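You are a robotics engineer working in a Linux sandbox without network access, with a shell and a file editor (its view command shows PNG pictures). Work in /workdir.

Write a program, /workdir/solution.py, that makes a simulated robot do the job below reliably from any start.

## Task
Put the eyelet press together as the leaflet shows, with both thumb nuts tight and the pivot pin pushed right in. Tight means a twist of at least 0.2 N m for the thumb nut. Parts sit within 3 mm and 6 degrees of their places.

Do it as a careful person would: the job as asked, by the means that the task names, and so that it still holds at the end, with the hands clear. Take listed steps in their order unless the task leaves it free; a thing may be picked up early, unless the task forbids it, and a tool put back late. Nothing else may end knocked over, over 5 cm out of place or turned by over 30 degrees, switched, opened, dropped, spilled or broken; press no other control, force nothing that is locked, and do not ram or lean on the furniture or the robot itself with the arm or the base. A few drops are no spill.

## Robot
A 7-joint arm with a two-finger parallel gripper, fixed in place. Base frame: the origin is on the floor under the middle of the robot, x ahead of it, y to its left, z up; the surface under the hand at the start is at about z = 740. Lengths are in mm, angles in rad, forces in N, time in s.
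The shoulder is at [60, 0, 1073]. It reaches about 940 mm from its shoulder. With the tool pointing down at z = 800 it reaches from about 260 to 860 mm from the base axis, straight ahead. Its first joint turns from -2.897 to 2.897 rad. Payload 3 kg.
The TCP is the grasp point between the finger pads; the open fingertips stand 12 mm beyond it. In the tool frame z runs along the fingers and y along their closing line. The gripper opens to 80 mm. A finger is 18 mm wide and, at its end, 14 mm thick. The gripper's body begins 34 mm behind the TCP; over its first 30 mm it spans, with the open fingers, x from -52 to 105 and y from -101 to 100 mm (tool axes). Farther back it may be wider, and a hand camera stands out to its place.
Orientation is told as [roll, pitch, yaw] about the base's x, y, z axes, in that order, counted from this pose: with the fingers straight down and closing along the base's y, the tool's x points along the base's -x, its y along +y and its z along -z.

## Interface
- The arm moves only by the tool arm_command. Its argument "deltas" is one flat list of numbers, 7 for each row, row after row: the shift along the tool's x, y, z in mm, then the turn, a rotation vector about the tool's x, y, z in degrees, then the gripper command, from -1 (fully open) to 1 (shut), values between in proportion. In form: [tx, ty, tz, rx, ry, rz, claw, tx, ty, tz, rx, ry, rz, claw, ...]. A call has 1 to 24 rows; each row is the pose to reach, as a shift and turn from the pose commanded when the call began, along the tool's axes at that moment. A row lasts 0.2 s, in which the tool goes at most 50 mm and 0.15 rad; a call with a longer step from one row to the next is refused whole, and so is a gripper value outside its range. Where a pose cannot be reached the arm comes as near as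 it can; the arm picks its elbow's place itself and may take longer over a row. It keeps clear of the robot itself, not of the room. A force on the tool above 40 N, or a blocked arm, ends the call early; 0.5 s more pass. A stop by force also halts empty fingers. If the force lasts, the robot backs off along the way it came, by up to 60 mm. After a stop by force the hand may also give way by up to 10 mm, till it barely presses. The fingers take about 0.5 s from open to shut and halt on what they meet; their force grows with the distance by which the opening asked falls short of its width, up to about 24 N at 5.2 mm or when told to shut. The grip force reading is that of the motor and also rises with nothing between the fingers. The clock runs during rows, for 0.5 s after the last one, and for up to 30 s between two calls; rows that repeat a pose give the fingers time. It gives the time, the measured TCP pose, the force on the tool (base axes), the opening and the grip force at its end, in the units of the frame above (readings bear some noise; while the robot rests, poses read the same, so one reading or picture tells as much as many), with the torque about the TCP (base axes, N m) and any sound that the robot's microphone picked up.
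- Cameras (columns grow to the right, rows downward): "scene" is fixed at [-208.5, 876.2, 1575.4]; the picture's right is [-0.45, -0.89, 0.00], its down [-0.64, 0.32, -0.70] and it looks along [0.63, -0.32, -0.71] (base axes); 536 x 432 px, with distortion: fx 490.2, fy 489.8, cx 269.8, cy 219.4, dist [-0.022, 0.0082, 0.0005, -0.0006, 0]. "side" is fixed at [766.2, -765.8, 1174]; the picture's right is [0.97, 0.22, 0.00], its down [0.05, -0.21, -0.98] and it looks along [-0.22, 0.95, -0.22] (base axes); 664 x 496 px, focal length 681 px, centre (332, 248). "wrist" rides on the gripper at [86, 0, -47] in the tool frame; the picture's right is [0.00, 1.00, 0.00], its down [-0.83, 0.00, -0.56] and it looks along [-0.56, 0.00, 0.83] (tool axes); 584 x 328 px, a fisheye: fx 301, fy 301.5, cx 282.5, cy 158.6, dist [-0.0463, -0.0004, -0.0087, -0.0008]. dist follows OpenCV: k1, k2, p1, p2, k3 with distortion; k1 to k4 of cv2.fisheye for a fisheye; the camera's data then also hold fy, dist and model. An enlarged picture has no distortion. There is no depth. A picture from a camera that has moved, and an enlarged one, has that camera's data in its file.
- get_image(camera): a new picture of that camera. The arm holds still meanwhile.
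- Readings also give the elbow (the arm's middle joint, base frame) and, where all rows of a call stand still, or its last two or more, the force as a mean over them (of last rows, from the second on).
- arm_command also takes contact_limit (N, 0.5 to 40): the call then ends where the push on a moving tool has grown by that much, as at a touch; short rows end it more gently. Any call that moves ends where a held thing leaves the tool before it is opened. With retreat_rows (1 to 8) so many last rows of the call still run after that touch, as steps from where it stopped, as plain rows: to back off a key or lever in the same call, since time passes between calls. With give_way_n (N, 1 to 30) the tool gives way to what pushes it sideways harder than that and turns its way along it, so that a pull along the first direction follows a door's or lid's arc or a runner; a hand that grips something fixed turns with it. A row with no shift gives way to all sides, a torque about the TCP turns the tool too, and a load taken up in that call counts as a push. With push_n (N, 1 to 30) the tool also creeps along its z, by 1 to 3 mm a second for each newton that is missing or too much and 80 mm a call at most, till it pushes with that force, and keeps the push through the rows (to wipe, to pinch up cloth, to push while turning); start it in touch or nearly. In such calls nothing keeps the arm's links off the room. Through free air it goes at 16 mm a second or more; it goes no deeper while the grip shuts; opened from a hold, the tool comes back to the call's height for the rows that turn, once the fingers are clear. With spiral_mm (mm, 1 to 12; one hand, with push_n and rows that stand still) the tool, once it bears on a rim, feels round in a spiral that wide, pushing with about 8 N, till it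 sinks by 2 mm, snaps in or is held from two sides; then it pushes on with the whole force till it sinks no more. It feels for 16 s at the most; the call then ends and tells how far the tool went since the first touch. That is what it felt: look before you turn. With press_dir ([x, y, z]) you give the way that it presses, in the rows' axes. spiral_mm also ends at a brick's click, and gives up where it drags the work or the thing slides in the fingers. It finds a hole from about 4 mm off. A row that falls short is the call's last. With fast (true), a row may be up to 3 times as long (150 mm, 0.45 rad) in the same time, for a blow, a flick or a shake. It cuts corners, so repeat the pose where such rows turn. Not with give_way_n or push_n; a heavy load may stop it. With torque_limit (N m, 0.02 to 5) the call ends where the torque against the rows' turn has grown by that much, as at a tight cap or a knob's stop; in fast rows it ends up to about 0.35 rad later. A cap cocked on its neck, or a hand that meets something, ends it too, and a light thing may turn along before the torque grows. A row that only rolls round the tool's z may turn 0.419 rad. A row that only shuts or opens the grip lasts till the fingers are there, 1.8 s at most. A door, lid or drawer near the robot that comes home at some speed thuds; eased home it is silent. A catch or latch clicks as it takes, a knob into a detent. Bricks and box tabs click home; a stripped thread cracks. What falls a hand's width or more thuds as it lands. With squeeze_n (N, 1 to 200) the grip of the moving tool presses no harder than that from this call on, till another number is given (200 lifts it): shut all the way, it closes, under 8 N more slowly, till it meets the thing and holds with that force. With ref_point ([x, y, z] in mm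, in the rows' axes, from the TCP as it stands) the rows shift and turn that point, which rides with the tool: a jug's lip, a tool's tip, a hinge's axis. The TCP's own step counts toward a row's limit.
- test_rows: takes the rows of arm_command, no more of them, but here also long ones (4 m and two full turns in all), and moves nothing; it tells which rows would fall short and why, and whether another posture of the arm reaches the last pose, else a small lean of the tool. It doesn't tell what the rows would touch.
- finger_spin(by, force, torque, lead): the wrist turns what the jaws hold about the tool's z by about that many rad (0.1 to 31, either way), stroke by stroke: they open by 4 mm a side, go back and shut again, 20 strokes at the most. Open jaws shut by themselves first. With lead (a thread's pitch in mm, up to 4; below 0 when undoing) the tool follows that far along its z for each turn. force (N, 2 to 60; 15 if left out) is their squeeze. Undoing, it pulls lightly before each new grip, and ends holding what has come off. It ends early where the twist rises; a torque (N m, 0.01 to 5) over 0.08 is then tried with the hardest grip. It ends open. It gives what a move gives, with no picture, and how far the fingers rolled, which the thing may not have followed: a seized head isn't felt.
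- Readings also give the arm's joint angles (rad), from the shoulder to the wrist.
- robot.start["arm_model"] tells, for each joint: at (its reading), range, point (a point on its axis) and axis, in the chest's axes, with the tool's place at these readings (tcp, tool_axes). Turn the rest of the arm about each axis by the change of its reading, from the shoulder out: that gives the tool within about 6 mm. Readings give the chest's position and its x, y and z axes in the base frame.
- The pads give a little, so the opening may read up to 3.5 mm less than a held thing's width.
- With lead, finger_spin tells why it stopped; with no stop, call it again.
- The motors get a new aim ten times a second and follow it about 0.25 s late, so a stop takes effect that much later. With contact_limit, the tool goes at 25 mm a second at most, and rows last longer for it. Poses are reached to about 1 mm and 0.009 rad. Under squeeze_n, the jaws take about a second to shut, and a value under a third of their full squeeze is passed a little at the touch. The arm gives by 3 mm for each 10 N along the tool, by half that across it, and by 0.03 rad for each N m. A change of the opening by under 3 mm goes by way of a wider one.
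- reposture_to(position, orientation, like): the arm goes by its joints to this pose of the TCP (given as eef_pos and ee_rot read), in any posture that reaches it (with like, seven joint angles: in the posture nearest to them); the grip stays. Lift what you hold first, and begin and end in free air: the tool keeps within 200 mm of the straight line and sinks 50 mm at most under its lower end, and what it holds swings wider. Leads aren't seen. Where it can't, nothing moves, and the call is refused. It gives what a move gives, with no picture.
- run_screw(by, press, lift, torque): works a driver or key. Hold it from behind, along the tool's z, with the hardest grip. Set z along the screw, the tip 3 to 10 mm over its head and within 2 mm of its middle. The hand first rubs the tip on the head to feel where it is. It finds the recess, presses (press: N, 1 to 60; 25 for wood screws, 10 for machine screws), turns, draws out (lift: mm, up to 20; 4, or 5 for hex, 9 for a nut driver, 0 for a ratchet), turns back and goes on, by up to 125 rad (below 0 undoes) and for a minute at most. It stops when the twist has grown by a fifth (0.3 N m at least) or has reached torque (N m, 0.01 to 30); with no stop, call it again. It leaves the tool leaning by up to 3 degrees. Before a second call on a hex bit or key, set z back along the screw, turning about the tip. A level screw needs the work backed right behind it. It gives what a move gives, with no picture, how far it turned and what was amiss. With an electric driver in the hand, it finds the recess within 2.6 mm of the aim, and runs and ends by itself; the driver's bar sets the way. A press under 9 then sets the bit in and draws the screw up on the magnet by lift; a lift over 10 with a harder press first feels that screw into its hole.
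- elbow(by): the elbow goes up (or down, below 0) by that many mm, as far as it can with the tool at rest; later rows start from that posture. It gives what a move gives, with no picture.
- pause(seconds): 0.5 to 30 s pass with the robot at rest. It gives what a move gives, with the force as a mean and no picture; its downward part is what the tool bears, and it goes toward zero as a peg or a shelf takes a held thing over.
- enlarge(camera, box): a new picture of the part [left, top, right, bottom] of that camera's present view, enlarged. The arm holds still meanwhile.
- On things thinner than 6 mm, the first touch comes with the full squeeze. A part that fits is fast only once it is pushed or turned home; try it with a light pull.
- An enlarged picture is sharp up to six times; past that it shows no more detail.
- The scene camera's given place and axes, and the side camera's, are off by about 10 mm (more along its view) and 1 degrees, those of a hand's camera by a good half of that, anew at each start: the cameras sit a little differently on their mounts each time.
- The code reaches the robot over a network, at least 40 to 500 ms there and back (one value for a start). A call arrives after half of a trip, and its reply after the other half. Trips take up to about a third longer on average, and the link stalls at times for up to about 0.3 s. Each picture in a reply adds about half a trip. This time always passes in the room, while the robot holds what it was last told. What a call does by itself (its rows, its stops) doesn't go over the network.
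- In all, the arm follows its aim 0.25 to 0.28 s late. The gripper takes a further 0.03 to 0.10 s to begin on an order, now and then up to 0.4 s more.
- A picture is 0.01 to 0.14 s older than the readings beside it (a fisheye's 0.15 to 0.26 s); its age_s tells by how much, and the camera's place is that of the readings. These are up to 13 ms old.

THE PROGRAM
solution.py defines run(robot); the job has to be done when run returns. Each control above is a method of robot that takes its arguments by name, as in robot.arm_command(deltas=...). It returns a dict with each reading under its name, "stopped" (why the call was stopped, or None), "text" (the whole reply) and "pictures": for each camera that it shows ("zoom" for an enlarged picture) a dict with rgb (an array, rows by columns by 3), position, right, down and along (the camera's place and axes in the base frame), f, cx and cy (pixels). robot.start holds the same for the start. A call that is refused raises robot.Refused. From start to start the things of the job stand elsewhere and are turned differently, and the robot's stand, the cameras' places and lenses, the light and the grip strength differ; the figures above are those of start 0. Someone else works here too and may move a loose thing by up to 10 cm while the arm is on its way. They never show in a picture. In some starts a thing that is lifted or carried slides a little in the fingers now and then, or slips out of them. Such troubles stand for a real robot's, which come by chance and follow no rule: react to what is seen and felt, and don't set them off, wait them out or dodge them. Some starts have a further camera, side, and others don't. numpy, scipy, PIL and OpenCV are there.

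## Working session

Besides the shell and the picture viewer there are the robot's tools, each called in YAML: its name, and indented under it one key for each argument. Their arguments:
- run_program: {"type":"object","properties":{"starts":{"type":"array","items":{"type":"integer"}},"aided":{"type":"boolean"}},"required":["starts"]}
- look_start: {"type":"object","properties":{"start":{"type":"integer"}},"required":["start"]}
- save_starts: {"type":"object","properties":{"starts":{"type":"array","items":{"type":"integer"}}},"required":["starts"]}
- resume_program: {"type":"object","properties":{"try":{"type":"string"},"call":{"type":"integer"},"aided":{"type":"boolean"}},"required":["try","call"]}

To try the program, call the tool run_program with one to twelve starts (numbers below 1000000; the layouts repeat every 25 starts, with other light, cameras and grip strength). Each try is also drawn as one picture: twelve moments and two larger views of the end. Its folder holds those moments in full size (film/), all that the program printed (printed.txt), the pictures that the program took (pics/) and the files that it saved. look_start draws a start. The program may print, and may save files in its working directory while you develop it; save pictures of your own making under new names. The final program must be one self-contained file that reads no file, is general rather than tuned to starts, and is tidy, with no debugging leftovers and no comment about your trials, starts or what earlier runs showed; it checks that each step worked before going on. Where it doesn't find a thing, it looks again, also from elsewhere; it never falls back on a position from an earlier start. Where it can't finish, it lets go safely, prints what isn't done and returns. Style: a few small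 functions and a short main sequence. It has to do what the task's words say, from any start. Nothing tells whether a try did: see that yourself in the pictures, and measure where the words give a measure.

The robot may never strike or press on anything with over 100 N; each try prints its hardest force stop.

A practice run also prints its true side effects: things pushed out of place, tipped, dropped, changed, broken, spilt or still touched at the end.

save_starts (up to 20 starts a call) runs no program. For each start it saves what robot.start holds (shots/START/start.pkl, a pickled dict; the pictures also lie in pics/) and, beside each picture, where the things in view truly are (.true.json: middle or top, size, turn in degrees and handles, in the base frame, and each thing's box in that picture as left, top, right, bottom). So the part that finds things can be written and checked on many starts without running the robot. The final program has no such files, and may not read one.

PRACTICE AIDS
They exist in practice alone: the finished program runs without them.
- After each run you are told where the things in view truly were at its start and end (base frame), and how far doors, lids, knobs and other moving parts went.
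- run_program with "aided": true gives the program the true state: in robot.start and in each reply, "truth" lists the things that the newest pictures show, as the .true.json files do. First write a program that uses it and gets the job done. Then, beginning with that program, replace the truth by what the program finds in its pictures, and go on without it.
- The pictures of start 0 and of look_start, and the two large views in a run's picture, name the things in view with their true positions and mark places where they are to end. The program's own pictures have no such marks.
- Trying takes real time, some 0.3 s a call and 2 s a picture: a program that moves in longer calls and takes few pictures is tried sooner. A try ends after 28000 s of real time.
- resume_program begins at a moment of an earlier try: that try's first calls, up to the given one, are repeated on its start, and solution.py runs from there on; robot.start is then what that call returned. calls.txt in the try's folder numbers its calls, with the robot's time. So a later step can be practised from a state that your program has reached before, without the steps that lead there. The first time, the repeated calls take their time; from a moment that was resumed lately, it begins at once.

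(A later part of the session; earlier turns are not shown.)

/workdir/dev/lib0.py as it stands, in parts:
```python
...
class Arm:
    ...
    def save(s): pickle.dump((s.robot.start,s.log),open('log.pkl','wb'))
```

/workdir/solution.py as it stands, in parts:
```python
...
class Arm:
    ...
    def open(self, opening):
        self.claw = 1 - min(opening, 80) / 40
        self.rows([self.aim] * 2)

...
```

run_program:
  starts: [160,161,162,163,164,165,166,167,168,169]
  aided: false

```text
start 160: the program ran to its end; ended at 1450 s after 719 calls; force stops 0; side effects: none; picture: runs/041_start160/film.png
truly, at the start (base frame, mm): press base middle [638.0, -96.0, 801.0], turned -84.0 degrees; lower die middle [588.0, -235.0, 758.0], turned -94.0 degrees; edge gauge middle [559.0, 287.0, 769.0], turned 78.0 degrees; column block middle [506.0, -22.0, 767.0], turned 165.0 degrees; press head middle [662.0, 213.0, 780.0], turned -96.0 degrees; return spring middle [588.0, -382.0, 755.0], turned 55.0 degrees; press ram middle [819.0, -168.0, 749.0], turned -101.0 degrees; press lever middle [738.0, -369.0, 809.0], turned -90.0 degrees; pivot pin middle [665.0, -371.0, 752.0], turned -90.0 degrees; thumb nut middle [506.0, -335.0, 748.0], turned -38.0 degrees; thumb nut middle [478.0, -445.0, 748.0], turned -7.0 degrees; wide cream tray middle [662.0, 213.0, 746.0], turned -96.0 degrees
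truly, at the end (base frame, mm): press base middle [638.0, -96.0, 801.0], turned -84.0 degrees; lower die middle [632.0, -30.0, 775.0], turned 26.0 degrees; edge gauge middle [642.0, -128.0, 775.0], turned -85.0 degrees; column block middle [644.0, -154.0, 791.0], turned 96.0 degrees; press head middle [639.0, -105.0, 855.0], turned -85.0 degrees; return spring middle [632.0, -30.0, 856.0], turned -157.0 degrees; press ram middle [632.0, -30.0, 840.0], turned -23.0 degrees; press lever middle [635.0, -60.0, 929.0], turned -85.0 degrees; pivot pin middle [629.0, -66.0, 879.0], turned -85.0 degrees; thumb nut middle [641.0, -127.0, 853.0], turned -119.0 degrees; thumb nut middle [647.0, -182.0, 853.0], turned 37.0 degrees; narrow cream tray middle [663.0, -335.0, 762.0], turned -90.0 degrees; wide cream tray middle [662.0, 213.0, 746.0], turned -96.0 degrees
nut 2: it is not in the fingers

start 161: the program ran to its end; ended at 1430 s after 710 calls; force stops 0; side effects: none; picture: runs/041_start161/film.png
truly, at the start (base frame, mm): press base middle [562.0, 159.0, 801.0], turned -13.0 degrees; lower die middle [641.0, -235.0, 754.0], turned -39.0 degrees; edge gauge middle [591.0, 470.0, 769.0], turned 79.0 degrees; column block middle [754.0, 207.0, 767.0], turned 107.0 degrees; press head middle [730.0, 408.0, 780.0], turned 76.0 degrees; return spring middle [495.0, -23.0, 751.0], turned -90.0 degrees; press ram middle [782.0, -263.0, 749.0], turned 104.0 degrees; press lever middle [738.0, -120.0, 809.0], turned -90.0 degrees; pivot pin middle [665.0, -121.0, 752.0], turned -90.0 degrees; thumb nut middle [505.0, -160.0, 748.0], turned -23.0 degrees; thumb nut middle [565.0, -246.0, 748.0], turned 168.0 degrees; narrow cream tray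 middle [663.0, -85.0, 762.0], turned -90.0 degrees
truly, at the end (base frame, mm): press base middle [561.0, 161.0, 801.0], turned -13.0 degrees; lower die middle [497.0, 175.0, 775.0], turned -23.0 degrees; edge gauge middle [593.0, 154.0, 775.0], turned -13.0 degrees; column block middle [619.0, 147.0, 791.0], turned 167.0 degrees; press head middle [570.0, 158.0, 855.0], turned -13.0 degrees; return spring middle [497.0, 176.0, 856.0], turned 85.0 degrees; press ram middle [498.0, 175.0, 840.0], turned 85.0 degrees; press lever middle [526.0, 168.0, 929.0], turned -13.0 degrees; pivot pin middle [530.0, 161.0, 879.0], turned -15.0 degrees; thumb nut middle [592.0, 153.0, 853.0], turned -68.0 degrees; thumb nut middle [646.0, 141.0, 853.0], turned 96.0 degrees; narrow cream tray middle [663.0, -85.0, 762.0], turned -90.0 degrees; wide cream tray middle [673.0, 423.0, 746.0], turned -88.0 degrees

start 162: the program ran to its end; ended at 1841 s after 849 calls; force stops 0; side effects: none; picture: runs/041_start162/film.png
truly, at the start (base frame, mm): press base middle [647.0, 60.0, 801.0], turned -92.0 degrees; lower die middle [735.0, 36.0, 754.0], turned -179.0 degrees; edge gauge middle [554.0, 429.0, 769.0], turned 124.0 degrees; column block middle [535.0, 64.0, 767.0], turned 163.0 degrees; press head middle [673.0, 300.0, 780.0], turned 87.0 degrees; return spring middle [477.0, -304.0, 751.0], turned 125.0 degrees; press ram middle [400.0, -168.0, 750.0], turned -49.0 degrees; press lever middle [738.0, -220.0, 809.0], turned -90.0 degrees; pivot pin middle [665.0, -221.0, 752.0], turned -90.0 degrees; thumb nut middle [478.0, -159.0, 748.0], turned -11.0 degrees; thumb nut middle [561.0, -198.0, 752.0], turned 137.0 degrees; wide cream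 tray middle [663.0, 315.0, 746.0], turned -90.0 degrees; narrow cream tray middle [663.0, -185.0, 762.0], turned -90.0 degrees
truly, at the end (base frame, mm): press base middle [646.0, 59.0, 801.0], turned -93.0 degrees; lower die middle [650.0, 125.0, 775.0], turned 131.0 degrees; edge gauge middle [645.0, 27.0, 775.0], turned -93.0 degrees; column block middle [643.0, 0.0, 791.0], turned -93.0 degrees; press head middle [646.0, 50.0, 855.0], turned -93.0 degrees; return spring middle [650.0, 124.0, 856.0], turned -107.0 degrees; press ram middle [650.0, 125.0, 840.0], turned 106.0 degrees; press lever middle [648.0, 95.0, 929.0], turned -93.0 degrees; pivot pin middle [642.0, 89.0, 879.0], turned -93.0 degrees; thumb nut middle [645.0, 28.0, 853.0], turned 70.0 degrees; thumb nut middle [642.0, -27.0, 853.0], turned -121.0 degrees; wide cream tray middle [663.0, 315.0, 746.0], turned -90.0 degrees; narrow cream tray middle [663.0, -186.0, 762.0], turned -90.0 degrees; eyelet press leaflet middle [918.0, 380.0, 873.0], turned -90.0 degrees
head: it is not in the fingers
ram: it is not in the fingers
ram: it is not in the fingers
ram: it is not in the fingers

start 163: the program ran to its end; ended at 1917 s after 827 calls; force stops 0; side effects: none; picture: runs/041_start163/film.png
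truly, at the start (base frame, mm): press base middle [512.0, 481.0, 801.0], turned -137.0 degrees; lower die middle [795.0, 259.0, 754.0], turned 175.0 degrees; edge gauge middle [196.0, 651.0, 769.0], turned -48.0 degrees; column block middle [453.0, 607.0, 767.0], turned 29.0 degrees; press head middle [287.0, 719.0, 780.0], turned -52.0 degrees; return spring middle [862.0, 324.0, 751.0], turned -135.0 degrees; press ram middle [745.0, 502.0, 749.0], turned 44.0 degrees; press lever middle [747.0, 367.0, 809.0], turned -45.0 degrees; pivot pin middle [697.0, 314.0, 752.0], turned -45.0 degrees; thumb nut middle [555.0, 247.0, 748.0], turned -89.0 degrees; thumb nut middle [750.0, 155.0, 748.0], turned 56.0 degrees; narrow cream tray middle [670.0, 338.0, 762.0], turned -45.0 degrees
truly, at the end (base frame, mm): press base middle [512.0, 481.0, 801.0], turned -137.0 degrees; lower die middle [560.0, 526.0, 775.0], turned -153.0 degrees; edge gauge middle [488.0, 459.0, 775.0], turned -137.0 degrees; column block middle [469.0, 441.0, 791.0], turned -137.0 degrees; press head middle [505.0, 475.0, 855.0], turned -137.0 degrees; return spring middle [559.0, 525.0, 856.0], turned 74.0 degrees; press ram middle [560.0, 526.0, 840.0], turned 101.0 degrees; press lever middle [538.0, 506.0, 929.0], turned -137.0 degrees; pivot pin middle [529.0, 506.0, 879.0], turned -137.0 degrees; thumb nut middle [489.0, 460.0, 853.0], turned 53.0 degrees; thumb nut middle [448.0, 422.0, 853.0], turned -88.0 degrees; narrow cream tray middle [670.0, 338.0, 762.0], turned -45.0 degrees; wide cream tray middle [287.0, 719.0, 746.0], turned -52.0 degrees; eyelet press leaflet middle [451.0, 918.0, 873.0], turned -45.0 degrees

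start 164: the program ran to its end; ended at 1443 s after 757 calls; force stops 0; side effects: none; picture: runs/041_start164/film.png
truly, at the start (base frame, mm): press base middle [461.0, 427.0, 801.0], turned 54.0 degrees; lower die middle [625.0, 202.0, 754.0], turned -101.0 degrees; edge gauge middle [609.0, 567.0, 757.0], turned 80.0 degrees; column block middle [422.0, 650.0, 771.0], turned -62.0 degrees; press head middle [331.0, 657.0, 780.0], turned -54.0 degrees; return spring middle [528.0, 344.0, 751.0], turned -157.0 degrees; press ram middle [686.0, 85.0, 749.0], turned 77.0 degrees; press lever middle [783.0, 331.0, 809.0], turned -45.0 degrees; pivot pin middle [732.0, 279.0, 752.0], turned -45.0 degrees; thumb nut middle [623.0, 320.0, 752.0], turned -48.0 degrees; thumb nut middle [720.0, 201.0, 752.0], turned -168.0 degrees; narrow cream tray middle [706.0, 303.0, 762.0], turned -45.0 degrees
truly, at the end (base frame, mm): press base middle [461.0, 426.0, 801.0], turned 54.0 degrees; lower die middle [423.0, 373.0, 775.0], turned -108.0 degrees; edge gauge middle [480.0, 453.0, 775.0], turned 54.0 degrees; column block middle [495.0, 474.0, 791.0], turned -126.0 degrees; press head middle [467.0, 434.0, 855.0], turned 54.0 degrees; return spring middle [423.0, 373.0, 856.0], turned 145.0 degrees; press ram middle [423.0, 373.0, 840.0], turned 168.0 degrees; press lever middle [440.0, 397.0, 929.0], turned 54.0 degrees; pivot pin middle [449.0, 398.0, 879.0], turned 54.0 degrees; thumb nut middle [479.0, 452.0, 853.0], turned -94.0 degrees; thumb nut middle [512.0, 496.0, 853.0], turned -150.0 degrees; narrow cream tray middle [706.0, 302.0, 762.0], turned -45.0 degrees; wide cream tray middle [331.0, 657.0, 746.0], turned -54.0 degrees

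start 165: the program ran to its end; ended at 1689 s after 700 calls; force stops 0; side effects: none; picture: runs/041_start165/film.png
truly, at the start (base frame, mm): press base middle [548.0, 417.0, 801.0], turned -52.0 degrees; lower die middle [722.0, 448.0, 754.0], turned 84.0 degrees; edge gauge middle [373.0, 616.0, 761.0], turned -56.0 degrees; column block middle [443.0, 677.0, 771.0], turned 151.0 degrees; press head middle [249.0, 545.0, 776.0], turned -38.0 degrees; return spring middle [568.0, 215.0, 751.0], turned -72.0 degrees; press ram middle [698.0, 224.0, 753.0], turned -132.0 degrees; press lever middle [818.0, 296.0, 809.0], turned -45.0 degrees; pivot pin middle [768.0, 244.0, 752.0], turned -45.0 degrees; thumb nut middle [689.0, 176.0, 752.0], turned 143.0 degrees; thumb nut middle [744.0, 150.0, 752.0], turned -12.0 degrees; wide cream tray middle [388.0, 621.0, 746.0], turned -45.0 degrees
truly, at the end (base frame, mm): press base middle [548.0, 416.0, 801.0], turned -52.0 degrees; lower die middle [507.0, 468.0, 775.0], turned 170.0 degrees; edge gauge middle [568.0, 391.0, 775.0], turned -52.0 degrees; column block middle [584.0, 370.0, 791.0], turned -52.0 degrees; press head middle [554.0, 409.0, 855.0], turned -53.0 degrees; return spring middle [509.0, 469.0, 856.0], turned 24.0 degrees; press ram middle [508.0, 469.0, 840.0], turned 64.0 degrees; press lever middle [526.0, 445.0, 929.0], turned -53.0 degrees; pivot pin middle [525.0, 437.0, 879.0], turned -53.0 degrees; thumb nut middle [567.0, 392.0, 853.0], turned -119.0 degrees; thumb nut middle [601.0, 348.0, 853.0], turned -43.0 degrees; wide cream tray middle [388.0, 621.0, 746.0], turned -45.0 degrees; narrow cream tray middle [741.0, 267.0, 762.0], turned -45.0 degrees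; eyelet press leaflet middle [523.0, 850.0, 873.0], turned -45.0 degrees

start 166: the program ran to its end; ended at 1611 s after 753 calls; force stops 0; side effects: none; picture: runs/041_start166/film.png
truly, at the start (base frame, mm): press base middle [557.0, 501.0, 801.0], turned -45.0 degrees; lower die middle [865.0, 215.0, 754.0], turned -30.0 degrees; edge gauge middle [346.0, 558.0, 767.0], turned 121.0 degrees; column block middle [660.0, 609.0, 767.0], turned 170.0 degrees; press head middle [386.0, 716.0, 780.0], turned 133.0 degrees; return spring middle [742.0, 385.0, 755.0], turned -113.0 degrees; press ram middle [586.0, 356.0, 756.0], turned -96.0 degrees; press lever middle [818.0, 367.0, 809.0], turned -45.0 degrees; pivot pin middle [768.0, 314.0, 752.0], turned -45.0 degrees; thumb nut middle [682.0, 158.0, 748.0], turned 76.0 degrees; thumb nut middle [774.0, 197.0, 748.0], turned 95.0 degrees; wide cream tray middle [376.0, 707.0, 746.0], turned -44.0 degrees
truly, at the end (base frame, mm): press base middle [557.0, 501.0, 801.0], turned -45.0 degrees; lower die middle [511.0, 547.0, 775.0], turned -141.0 degrees; edge gauge middle [581.0, 477.0, 775.0], turned -45.0 degrees; column block middle [599.0, 459.0, 791.0], turned 135.0 degrees; press head middle [564.0, 494.0, 855.0], turned -45.0 degrees; return spring middle [512.0, 546.0, 856.0], turned 173.0 degrees; press ram middle [511.0, 547.0, 840.0], turned 95.0 degrees; press lever middle [532.0, 526.0, 929.0], turned -45.0 degrees; pivot pin middle [531.0, 518.0, 879.0], turned -45.0 degrees; thumb nut middle [580.0, 478.0, 853.0], turned 81.0 degrees; thumb nut middle [618.0, 439.0, 853.0], turned 112.0 degrees; narrow cream tray middle [740.0, 337.0, 762.0], turned -45.0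 degrees; wide cream tray middle [376.0, 707.0, 746.0], turned -44.0 degrees

start 167: the program ran to its end; ended at 1514 s after 765 calls; force stops 0; side effects: none; picture: runs/041_start167/film.png
truly, at the start (base frame, mm): press base middle [499.0, 443.0, 801.0], turned -31.0 degrees; lower die middle [722.0, 360.0, 758.0], turned -66.0 degrees; edge gauge middle [287.0, 630.0, 769.0], turned 45.0 degrees; column block middle [401.0, 768.0, 771.0], turned -44.0 degrees; press head middle [388.0, 698.0, 780.0], turned -43.0 degrees; return spring middle [720.0, 547.0, 751.0], turned -6.0 degrees; press ram middle [640.0, 521.0, 749.0], turned -136.0 degrees; press lever middle [818.0, 367.0, 809.0], turned -45.0 degrees; pivot pin middle [768.0, 314.0, 752.0], turned -45.0 degrees; thumb nut middle [619.0, 323.0, 752.0], turned -132.0 degrees; thumb nut middle [734.0, 239.0, 752.0], turned -135.0 degrees; narrow cream tray middle [741.0, 338.0, 762.0], turned -45.0 degrees
truly, at the end (base frame, mm): press base middle [499.0, 444.0, 801.0], turned -31.0 degrees; lower die middle [443.0, 478.0, 775.0], turned -135.0 degrees; edge gauge middle [527.0, 428.0, 775.0], turned -31.0 degrees; column block middle [550.0, 414.0, 791.0], turned 149.0 degrees; press head middle [507.0, 440.0, 855.0], turned -31.0 degrees; return spring middle [444.0, 478.0, 856.0], turned -87.0 degrees; press ram middle [443.0, 479.0, 840.0], turned 109.0 degrees; press lever middle [469.0, 464.0, 929.0], turned -31.0 degrees; pivot pin middle [470.0, 455.0, 879.0], turned -32.0 degrees; thumb nut middle [526.0, 428.0, 853.0], turned 171.0 degrees; thumb nut middle [573.0, 400.0, 853.0], turned -87.0 degrees; wide cream tray middle [388.0, 698.0, 746.0], turned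 -43.0 degrees; narrow cream tray middle [741.0, 338.0, 762.0], turned -45.0 degrees

start 168: the program ran to its end; ended at 1655 s after 715 calls; force stops 0; side effects: none; picture: runs/041_start168/film.png
truly, at the start (base frame, mm): press base middle [588.0, 425.0, 801.0], turned -160.0 degrees; lower die middle [638.0, 160.0, 754.0], turned 52.0 degrees; edge gauge middle [273.0, 614.0, 769.0], turned 100.0 degrees; column block middle [476.0, 625.0, 771.0], turned -48.0 degrees; press head middle [400.0, 596.0, 780.0], turned -48.0 degrees; return spring middle [720.0, 277.0, 755.0], turned 65.0 degrees; press ram middle [811.0, 208.0, 758.0], turned -170.0 degrees; press lever middle [818.0, 296.0, 809.0], turned -45.0 degrees; pivot pin middle [768.0, 244.0, 752.0], turned -45.0 degrees; thumb nut middle [589.0, 197.0, 748.0], turned -59.0 degrees; thumb nut middle [801.0, 90.0, 748.0], turned 96.0 degrees; wide cream tray middle [400.0, 596.0, 746.0], turned -48.0 degrees
truly, at the end (base frame, mm): press base middle [588.0, 425.0, 801.0], turned -160.0 degrees; lower die middle [649.0, 447.0, 775.0], turned 76.0 degrees; edge gauge middle [557.0, 414.0, 775.0], turned -160.0 degrees; column block middle [532.0, 404.0, 791.0], turned -160.0 degrees; press head middle [579.0, 422.0, 855.0], turned -160.0 degrees; return spring middle [649.0, 447.0, 856.0], turned 112.0 degrees; press ram middle [649.0, 447.0, 840.0], turned 121.0 degrees; press lever middle [621.0, 437.0, 929.0], turned -160.0 degrees; pivot pin middle [613.0, 442.0, 879.0], turned -159.0 degrees; thumb nut middle [558.0, 414.0, 853.0], turned -63.0 degrees; thumb nut middle [506.0, 395.0, 853.0], turned 96.0 degrees; narrow cream tray middle [741.0, 268.0, 762.0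], turned -45.0 degrees; wide cream tray middle [400.0, 596.0, 746.0], turned -48.0 degrees

start 169: the program ran to its end; ended at 1436 s after 729 calls; force stops 0; side effects: none; picture: runs/041_start169/film.png
truly, at the start (base frame, mm): press base middle [704.0, -89.0, 801.0], turned -77.0 degrees; lower die middle [573.0, -177.0, 754.0], turned 178.0 degrees; edge gauge middle [572.0, 274.0, 769.0], turned 115.0 degrees; column block middle [496.0, 144.0, 767.0], turned -171.0 degrees; press head middle [663.0, 165.0, 780.0], turned -90.0 degrees; return spring middle [867.0, -282.0, 751.0], turned -62.0 degrees; press ram middle [494.0, -161.0, 750.0], turned -38.0 degrees; press lever middle [738.0, -370.0, 809.0], turned -90.0 degrees; pivot pin middle [665.0, -371.0, 752.0], turned -90.0 degrees; thumb nut middle [618.0, -322.0, 752.0], turned 124.0 degrees; thumb nut middle [636.0, -407.0, 752.0], turned -98.0 degrees; wide cream tray middle [663.0, 165.0, 746.0], turned -90.0 degrees
truly, at the end (base frame, mm): press base middle [703.0, -89.0, 801.0], turned -77.0 degrees; lower die middle [689.0, -25.0, 775.0], turned 101.0 degrees; edge gauge middle [710.0, -120.0, 775.0], turned -78.0 degrees; column block middle [716.0, -147.0, 791.0], turned 102.0 degrees; press head middle [706.0, -98.0, 855.0], turned -78.0 degrees; return spring middle [690.0, -24.0, 856.0], turned -132.0 degrees; press ram middle [691.0, -25.0, 840.0], turned 23.0 degrees; press lever middle [696.0, -54.0, 929.0], turned -78.0 degrees; pivot pin middle [691.0, -61.0, 879.0], turned -78.0 degrees; thumb nut middle [710.0, -119.0, 853.0], turned 23.0 degrees; thumb nut middle [722.0, -173.0, 853.0], turned -115.0 degrees; narrow cream tray middle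 [662.0, -337.0, 762.0], turned -90.0 degrees; wide cream tray middle [663.0, 165.0, 746.0], turned -90.0 degrees; eyelet press leaflet middle [918.0, 230.0, 873.0], turned -90.0 degrees
nut 1: it is not in the fingers
```

```bash
cd /workdir; cp solution.py /tmp/final_v4.py; ls runs/041_start160; cat > /tmp/chk.py <<'E'
import numpy as np
D={160:[(638,-96,-84),(632,-30),(642,-128),(644,-154),(639,-105),(632,-30),(632,-30),(635,-60),(629,-66),(641,-127),(647,-182)],
161:[(561,161,-13),(497,175),(593,154),(619,147),(570,158),(497,176),(498,175),(526,168),(530,161),(592,153),(646,141)],
162:[(646,59,-93),(650,125),(645,27),(643,0),(646,50),(650,124),(650,125),(648,95),(642,89),(645,28),(642,-27)],
163:[(512,481,-137),(560,526),(488,459),(469,441),(505,475),(559,525),(560,526),(538,506),(529,506),(489,460),(448,422)],
164:[(461,426,54),(423,373),(480,453),(495,474),(467,434),(423,373),(423,373),(440,397),(449,398),(479,452),(512,496)],
165:[(548,416,-52),(507,468),(568,391),(584,370),(554,409),(509,469),(508,469),(526,445),(525,437),(567,392),(601,348)],
166:[(557,501,-45),(511,547),(581,477),(599,459),(564,494),(512,546),(511,547),(532,526),(531,518),(580,478),(618,439)],
167:[(499,444,-31),(443,478),(527,428),(550,414),(507,440),(444,478),(443,479),(469,464),(470,455),(526,428),(573,400)],
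168:[(588,425,-160),(649,447),(557,414),(532,404),(579,422),(649,447),(649,447),(621,437),(613,442),(558,414),(506,395)],
169:[(703,-89,-77.5),(689,-25),(710,-120),(716,-147),(706,-98),(690,-24),(691,-25),(696,-54),(691,-61),(710,-119),(722,-173)]}
R=[]
for s,v in D.items():
    x,y,a=v[0]; z=(np.array([complex(*p) for p in v[1:]])-complex(x,y))*np.exp(-1j*np.radians(a)); R.append(z)
R=np.array(R); m=np.median(R.real,0)+1j*np.median(R.imag,0)
for n,c,d in zip("die gauge column head spring ram lever pin nut1 nut2".split(),m,abs(R-m).max(0)): print(n,np.round(c,1),'largest spread',round(d,1))
E
python /tmp/chk.py; for s in 160 161 162 163 164 165 166 167 168 169; do echo "== $s"; grep -i "torque" runs/041_start$s/calls.txt | grep -E "0\.22|0\.4\b" | cut -c1-60,200-420 | head -4; done; grep -i torque runs/041_start160/calls.txt | tail -3 | cut -c1-600; grep -nE "open\(.*['\"]|imwrite|pickle|truth|\.save\(" solution.py; grep -n "print(" solution.py
python - <<'E'
from PIL import Image
import glob
print(sorted(glob.glob('/workdir/runs/041_start162/film/*')))
ims=[Image.open(f'/workdir/runs/041_start{s}/film.png') for s in range(160,170)]
print(ims[0].size)
E
```

```text
calls.txt
film
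film.png
pics
printed.txt
solution.py
die (-65.5+0.1j) largest spread 1.1
gauge (32.4+0.4j) largest spread 1.6
column (59.1+0.1j) largest spread 0.9
head (9.3+0j) largest spread 1.0
spring (-65.2+0.4j) largest spread 1.6
ram (-65.5+0.4j) largest spread 1.8
lever (-35.9+0.1j) largest spread 1.6
pin (-30.1-6.1j) largest spread 1.5
nut1 (31.3+0.1j) largest spread 1.3
nut2 (86.5-0.1j) largest spread 0.8
== 160
== 161
== 162
== 163
== 164
== 165
== 166
== 167
== 168
== 169
1650:            print(f"{name}: {trouble}")
1665:            print("Not done:", ", ".join(part for part in SEATS if part not in bench.built))
['/workdir/runs/041_start162/film/00_0s.png', '/workdir/runs/041_start162/film/01_60s.png', '/workdir/runs/041_start162/film/02_140s.png', '/workdir/runs/041_start162/film/03_202s.png', '/workdir/runs/041_start162/film/04_287s.png', '/workdir/runs/041_start162/film/05_397s.png', '/workdir/runs/041_start162/film/06_644s.png', '/workdir/runs/041_start162/film/07_886s.png', '/workdir/runs/041_start162/film/08_1093s.png', '/workdir/runs/041_start162/film/09_1281s.png', '/workdir/runs/041_start162/film/10_1583s.png', '/workdir/runs/041_start162/film/11_1841s.png']
(1280, 1000)
```

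View /workdir/runs/041_start162/film.png

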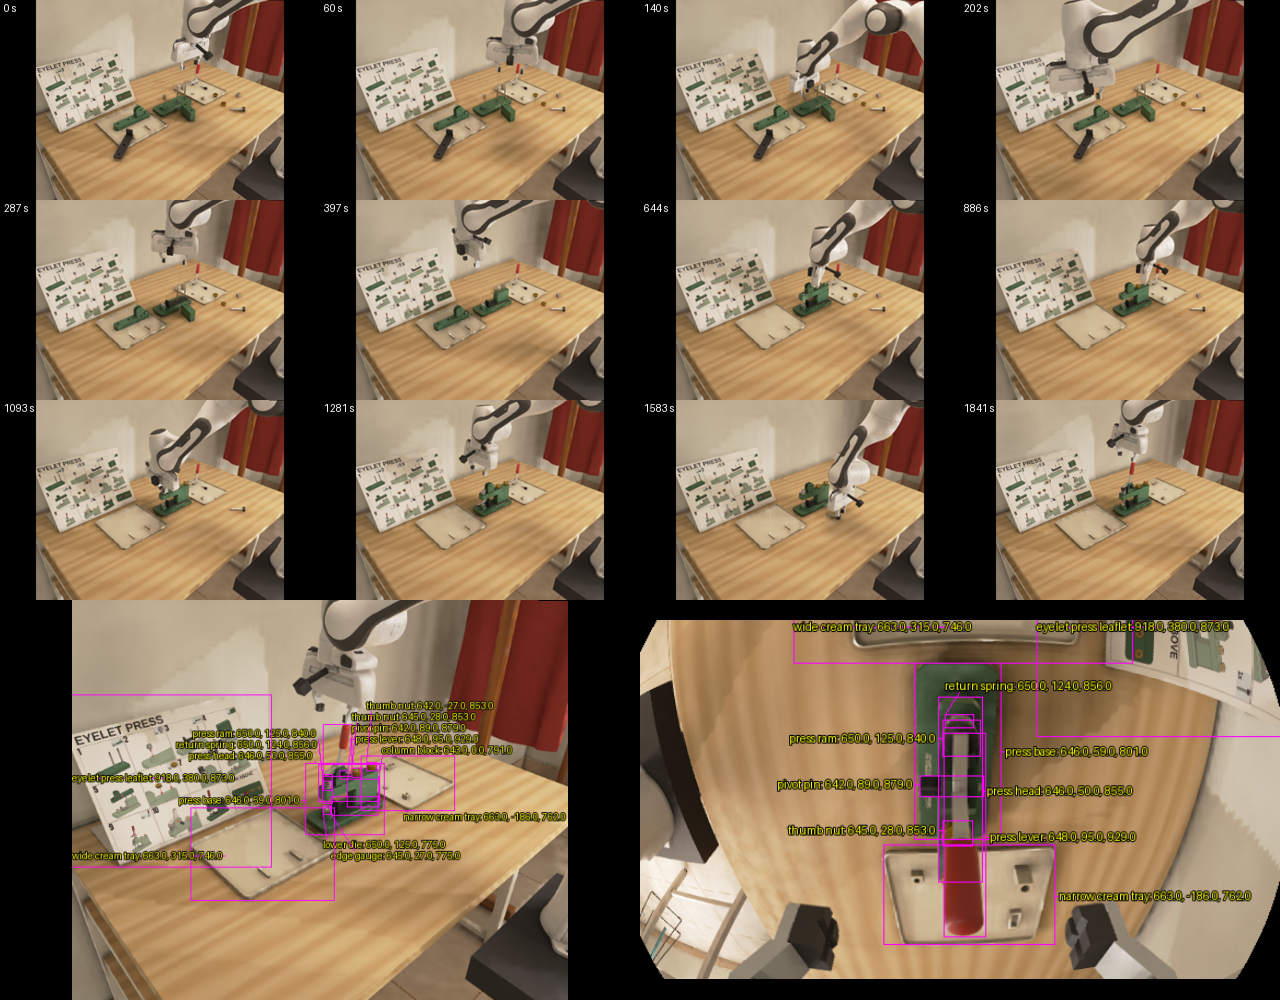

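```bash
cd /workdir; grep -n "TIGHT" solution.py | head; cmp solution.py runs/041_start160/solution.py && echo same-as-run; grep -n -B8 "not in the fingers" solution.py; sed -n 300,304p runs/041_start160/calls.txt | cut -c1-250; tail -n +1 runs/041_start16*/printed.txt; python - <<'E'
from PIL import Image, ImageDraw
import glob
W=Image.new('RGB',(5*400,2*322))
for i,s in enumerate(range(160,170)):
    im=Image.open(sorted(glob.glob(f'/workdir/runs/041_start{s}/film/*'))[-1]).convert('RGB')
    w,h=im.size; im=im.crop((int(w*.2),int(h*.08),int(w*.9),int(h*.78))).resize((400,322))
    ImageDraw.Draw(im).text((4,4),str(s),fill='blue'); W.paste(im,(i%5*400,i//5*322))
W.save('/workdir/m2.png')
E
```

```text
1379:STROKE, TIGHT, PLAY, EASY_REACH = 108, 0.2, 3, 690
1628:    tight, _ = twist(arm, start, 70, 3, 200, 1.1 * TIGHT)
1629:    twist(arm, start, 70, 3, 200, 2 * TIGHT)
same-as-run
763-            return self.lead(T, q)
764-        return self.arrived(T, reading)
765-
766-    def arrived(self, T, reading):
767-        self.reading = reading
768-        short = reading["stopped"] or "out of reach" in reading["text"]
769-        self.aim = self.tool if short else T
770-        if self.is_empty:
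771:            raise Trouble("it is not in the fingers")
300 617.1 s arm_command
301 619.4 s arm_command
302 622.2 s arm_command
303 623.4 s arm_command
304 625.6 s arm_command
==> runs/041_start160/printed.txt <==
nut 2: it is not in the fingers

==> runs/041_start161/printed.txt <==

==> runs/041_start162/printed.txt <==
head: it is not in the fingers
ram: it is not in the fingers
ram: it is not in the fingers
ram: it is not in the fingers

==> runs/041_start163/printed.txt <==

==> runs/041_start164/printed.txt <==

==> runs/041_start165/printed.txt <==

==> runs/041_start166/printed.txt <==

==> runs/041_start167/printed.txt <==

==> runs/041_start168/printed.txt <==

==> runs/041_start169/printed.txt <==
nut 1: it is not in the fingers
```

View /workdir/m2.png

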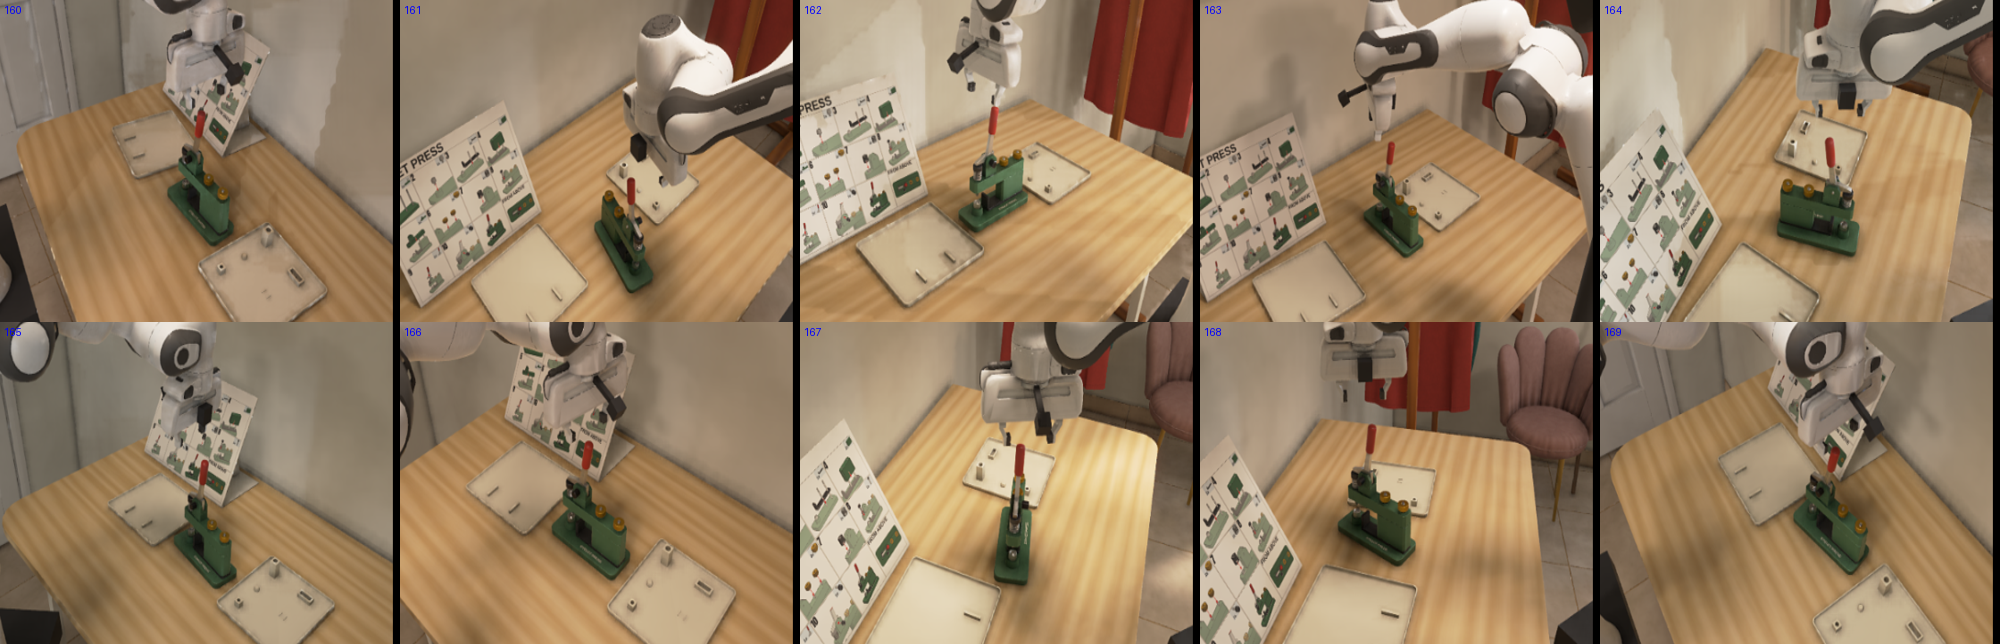

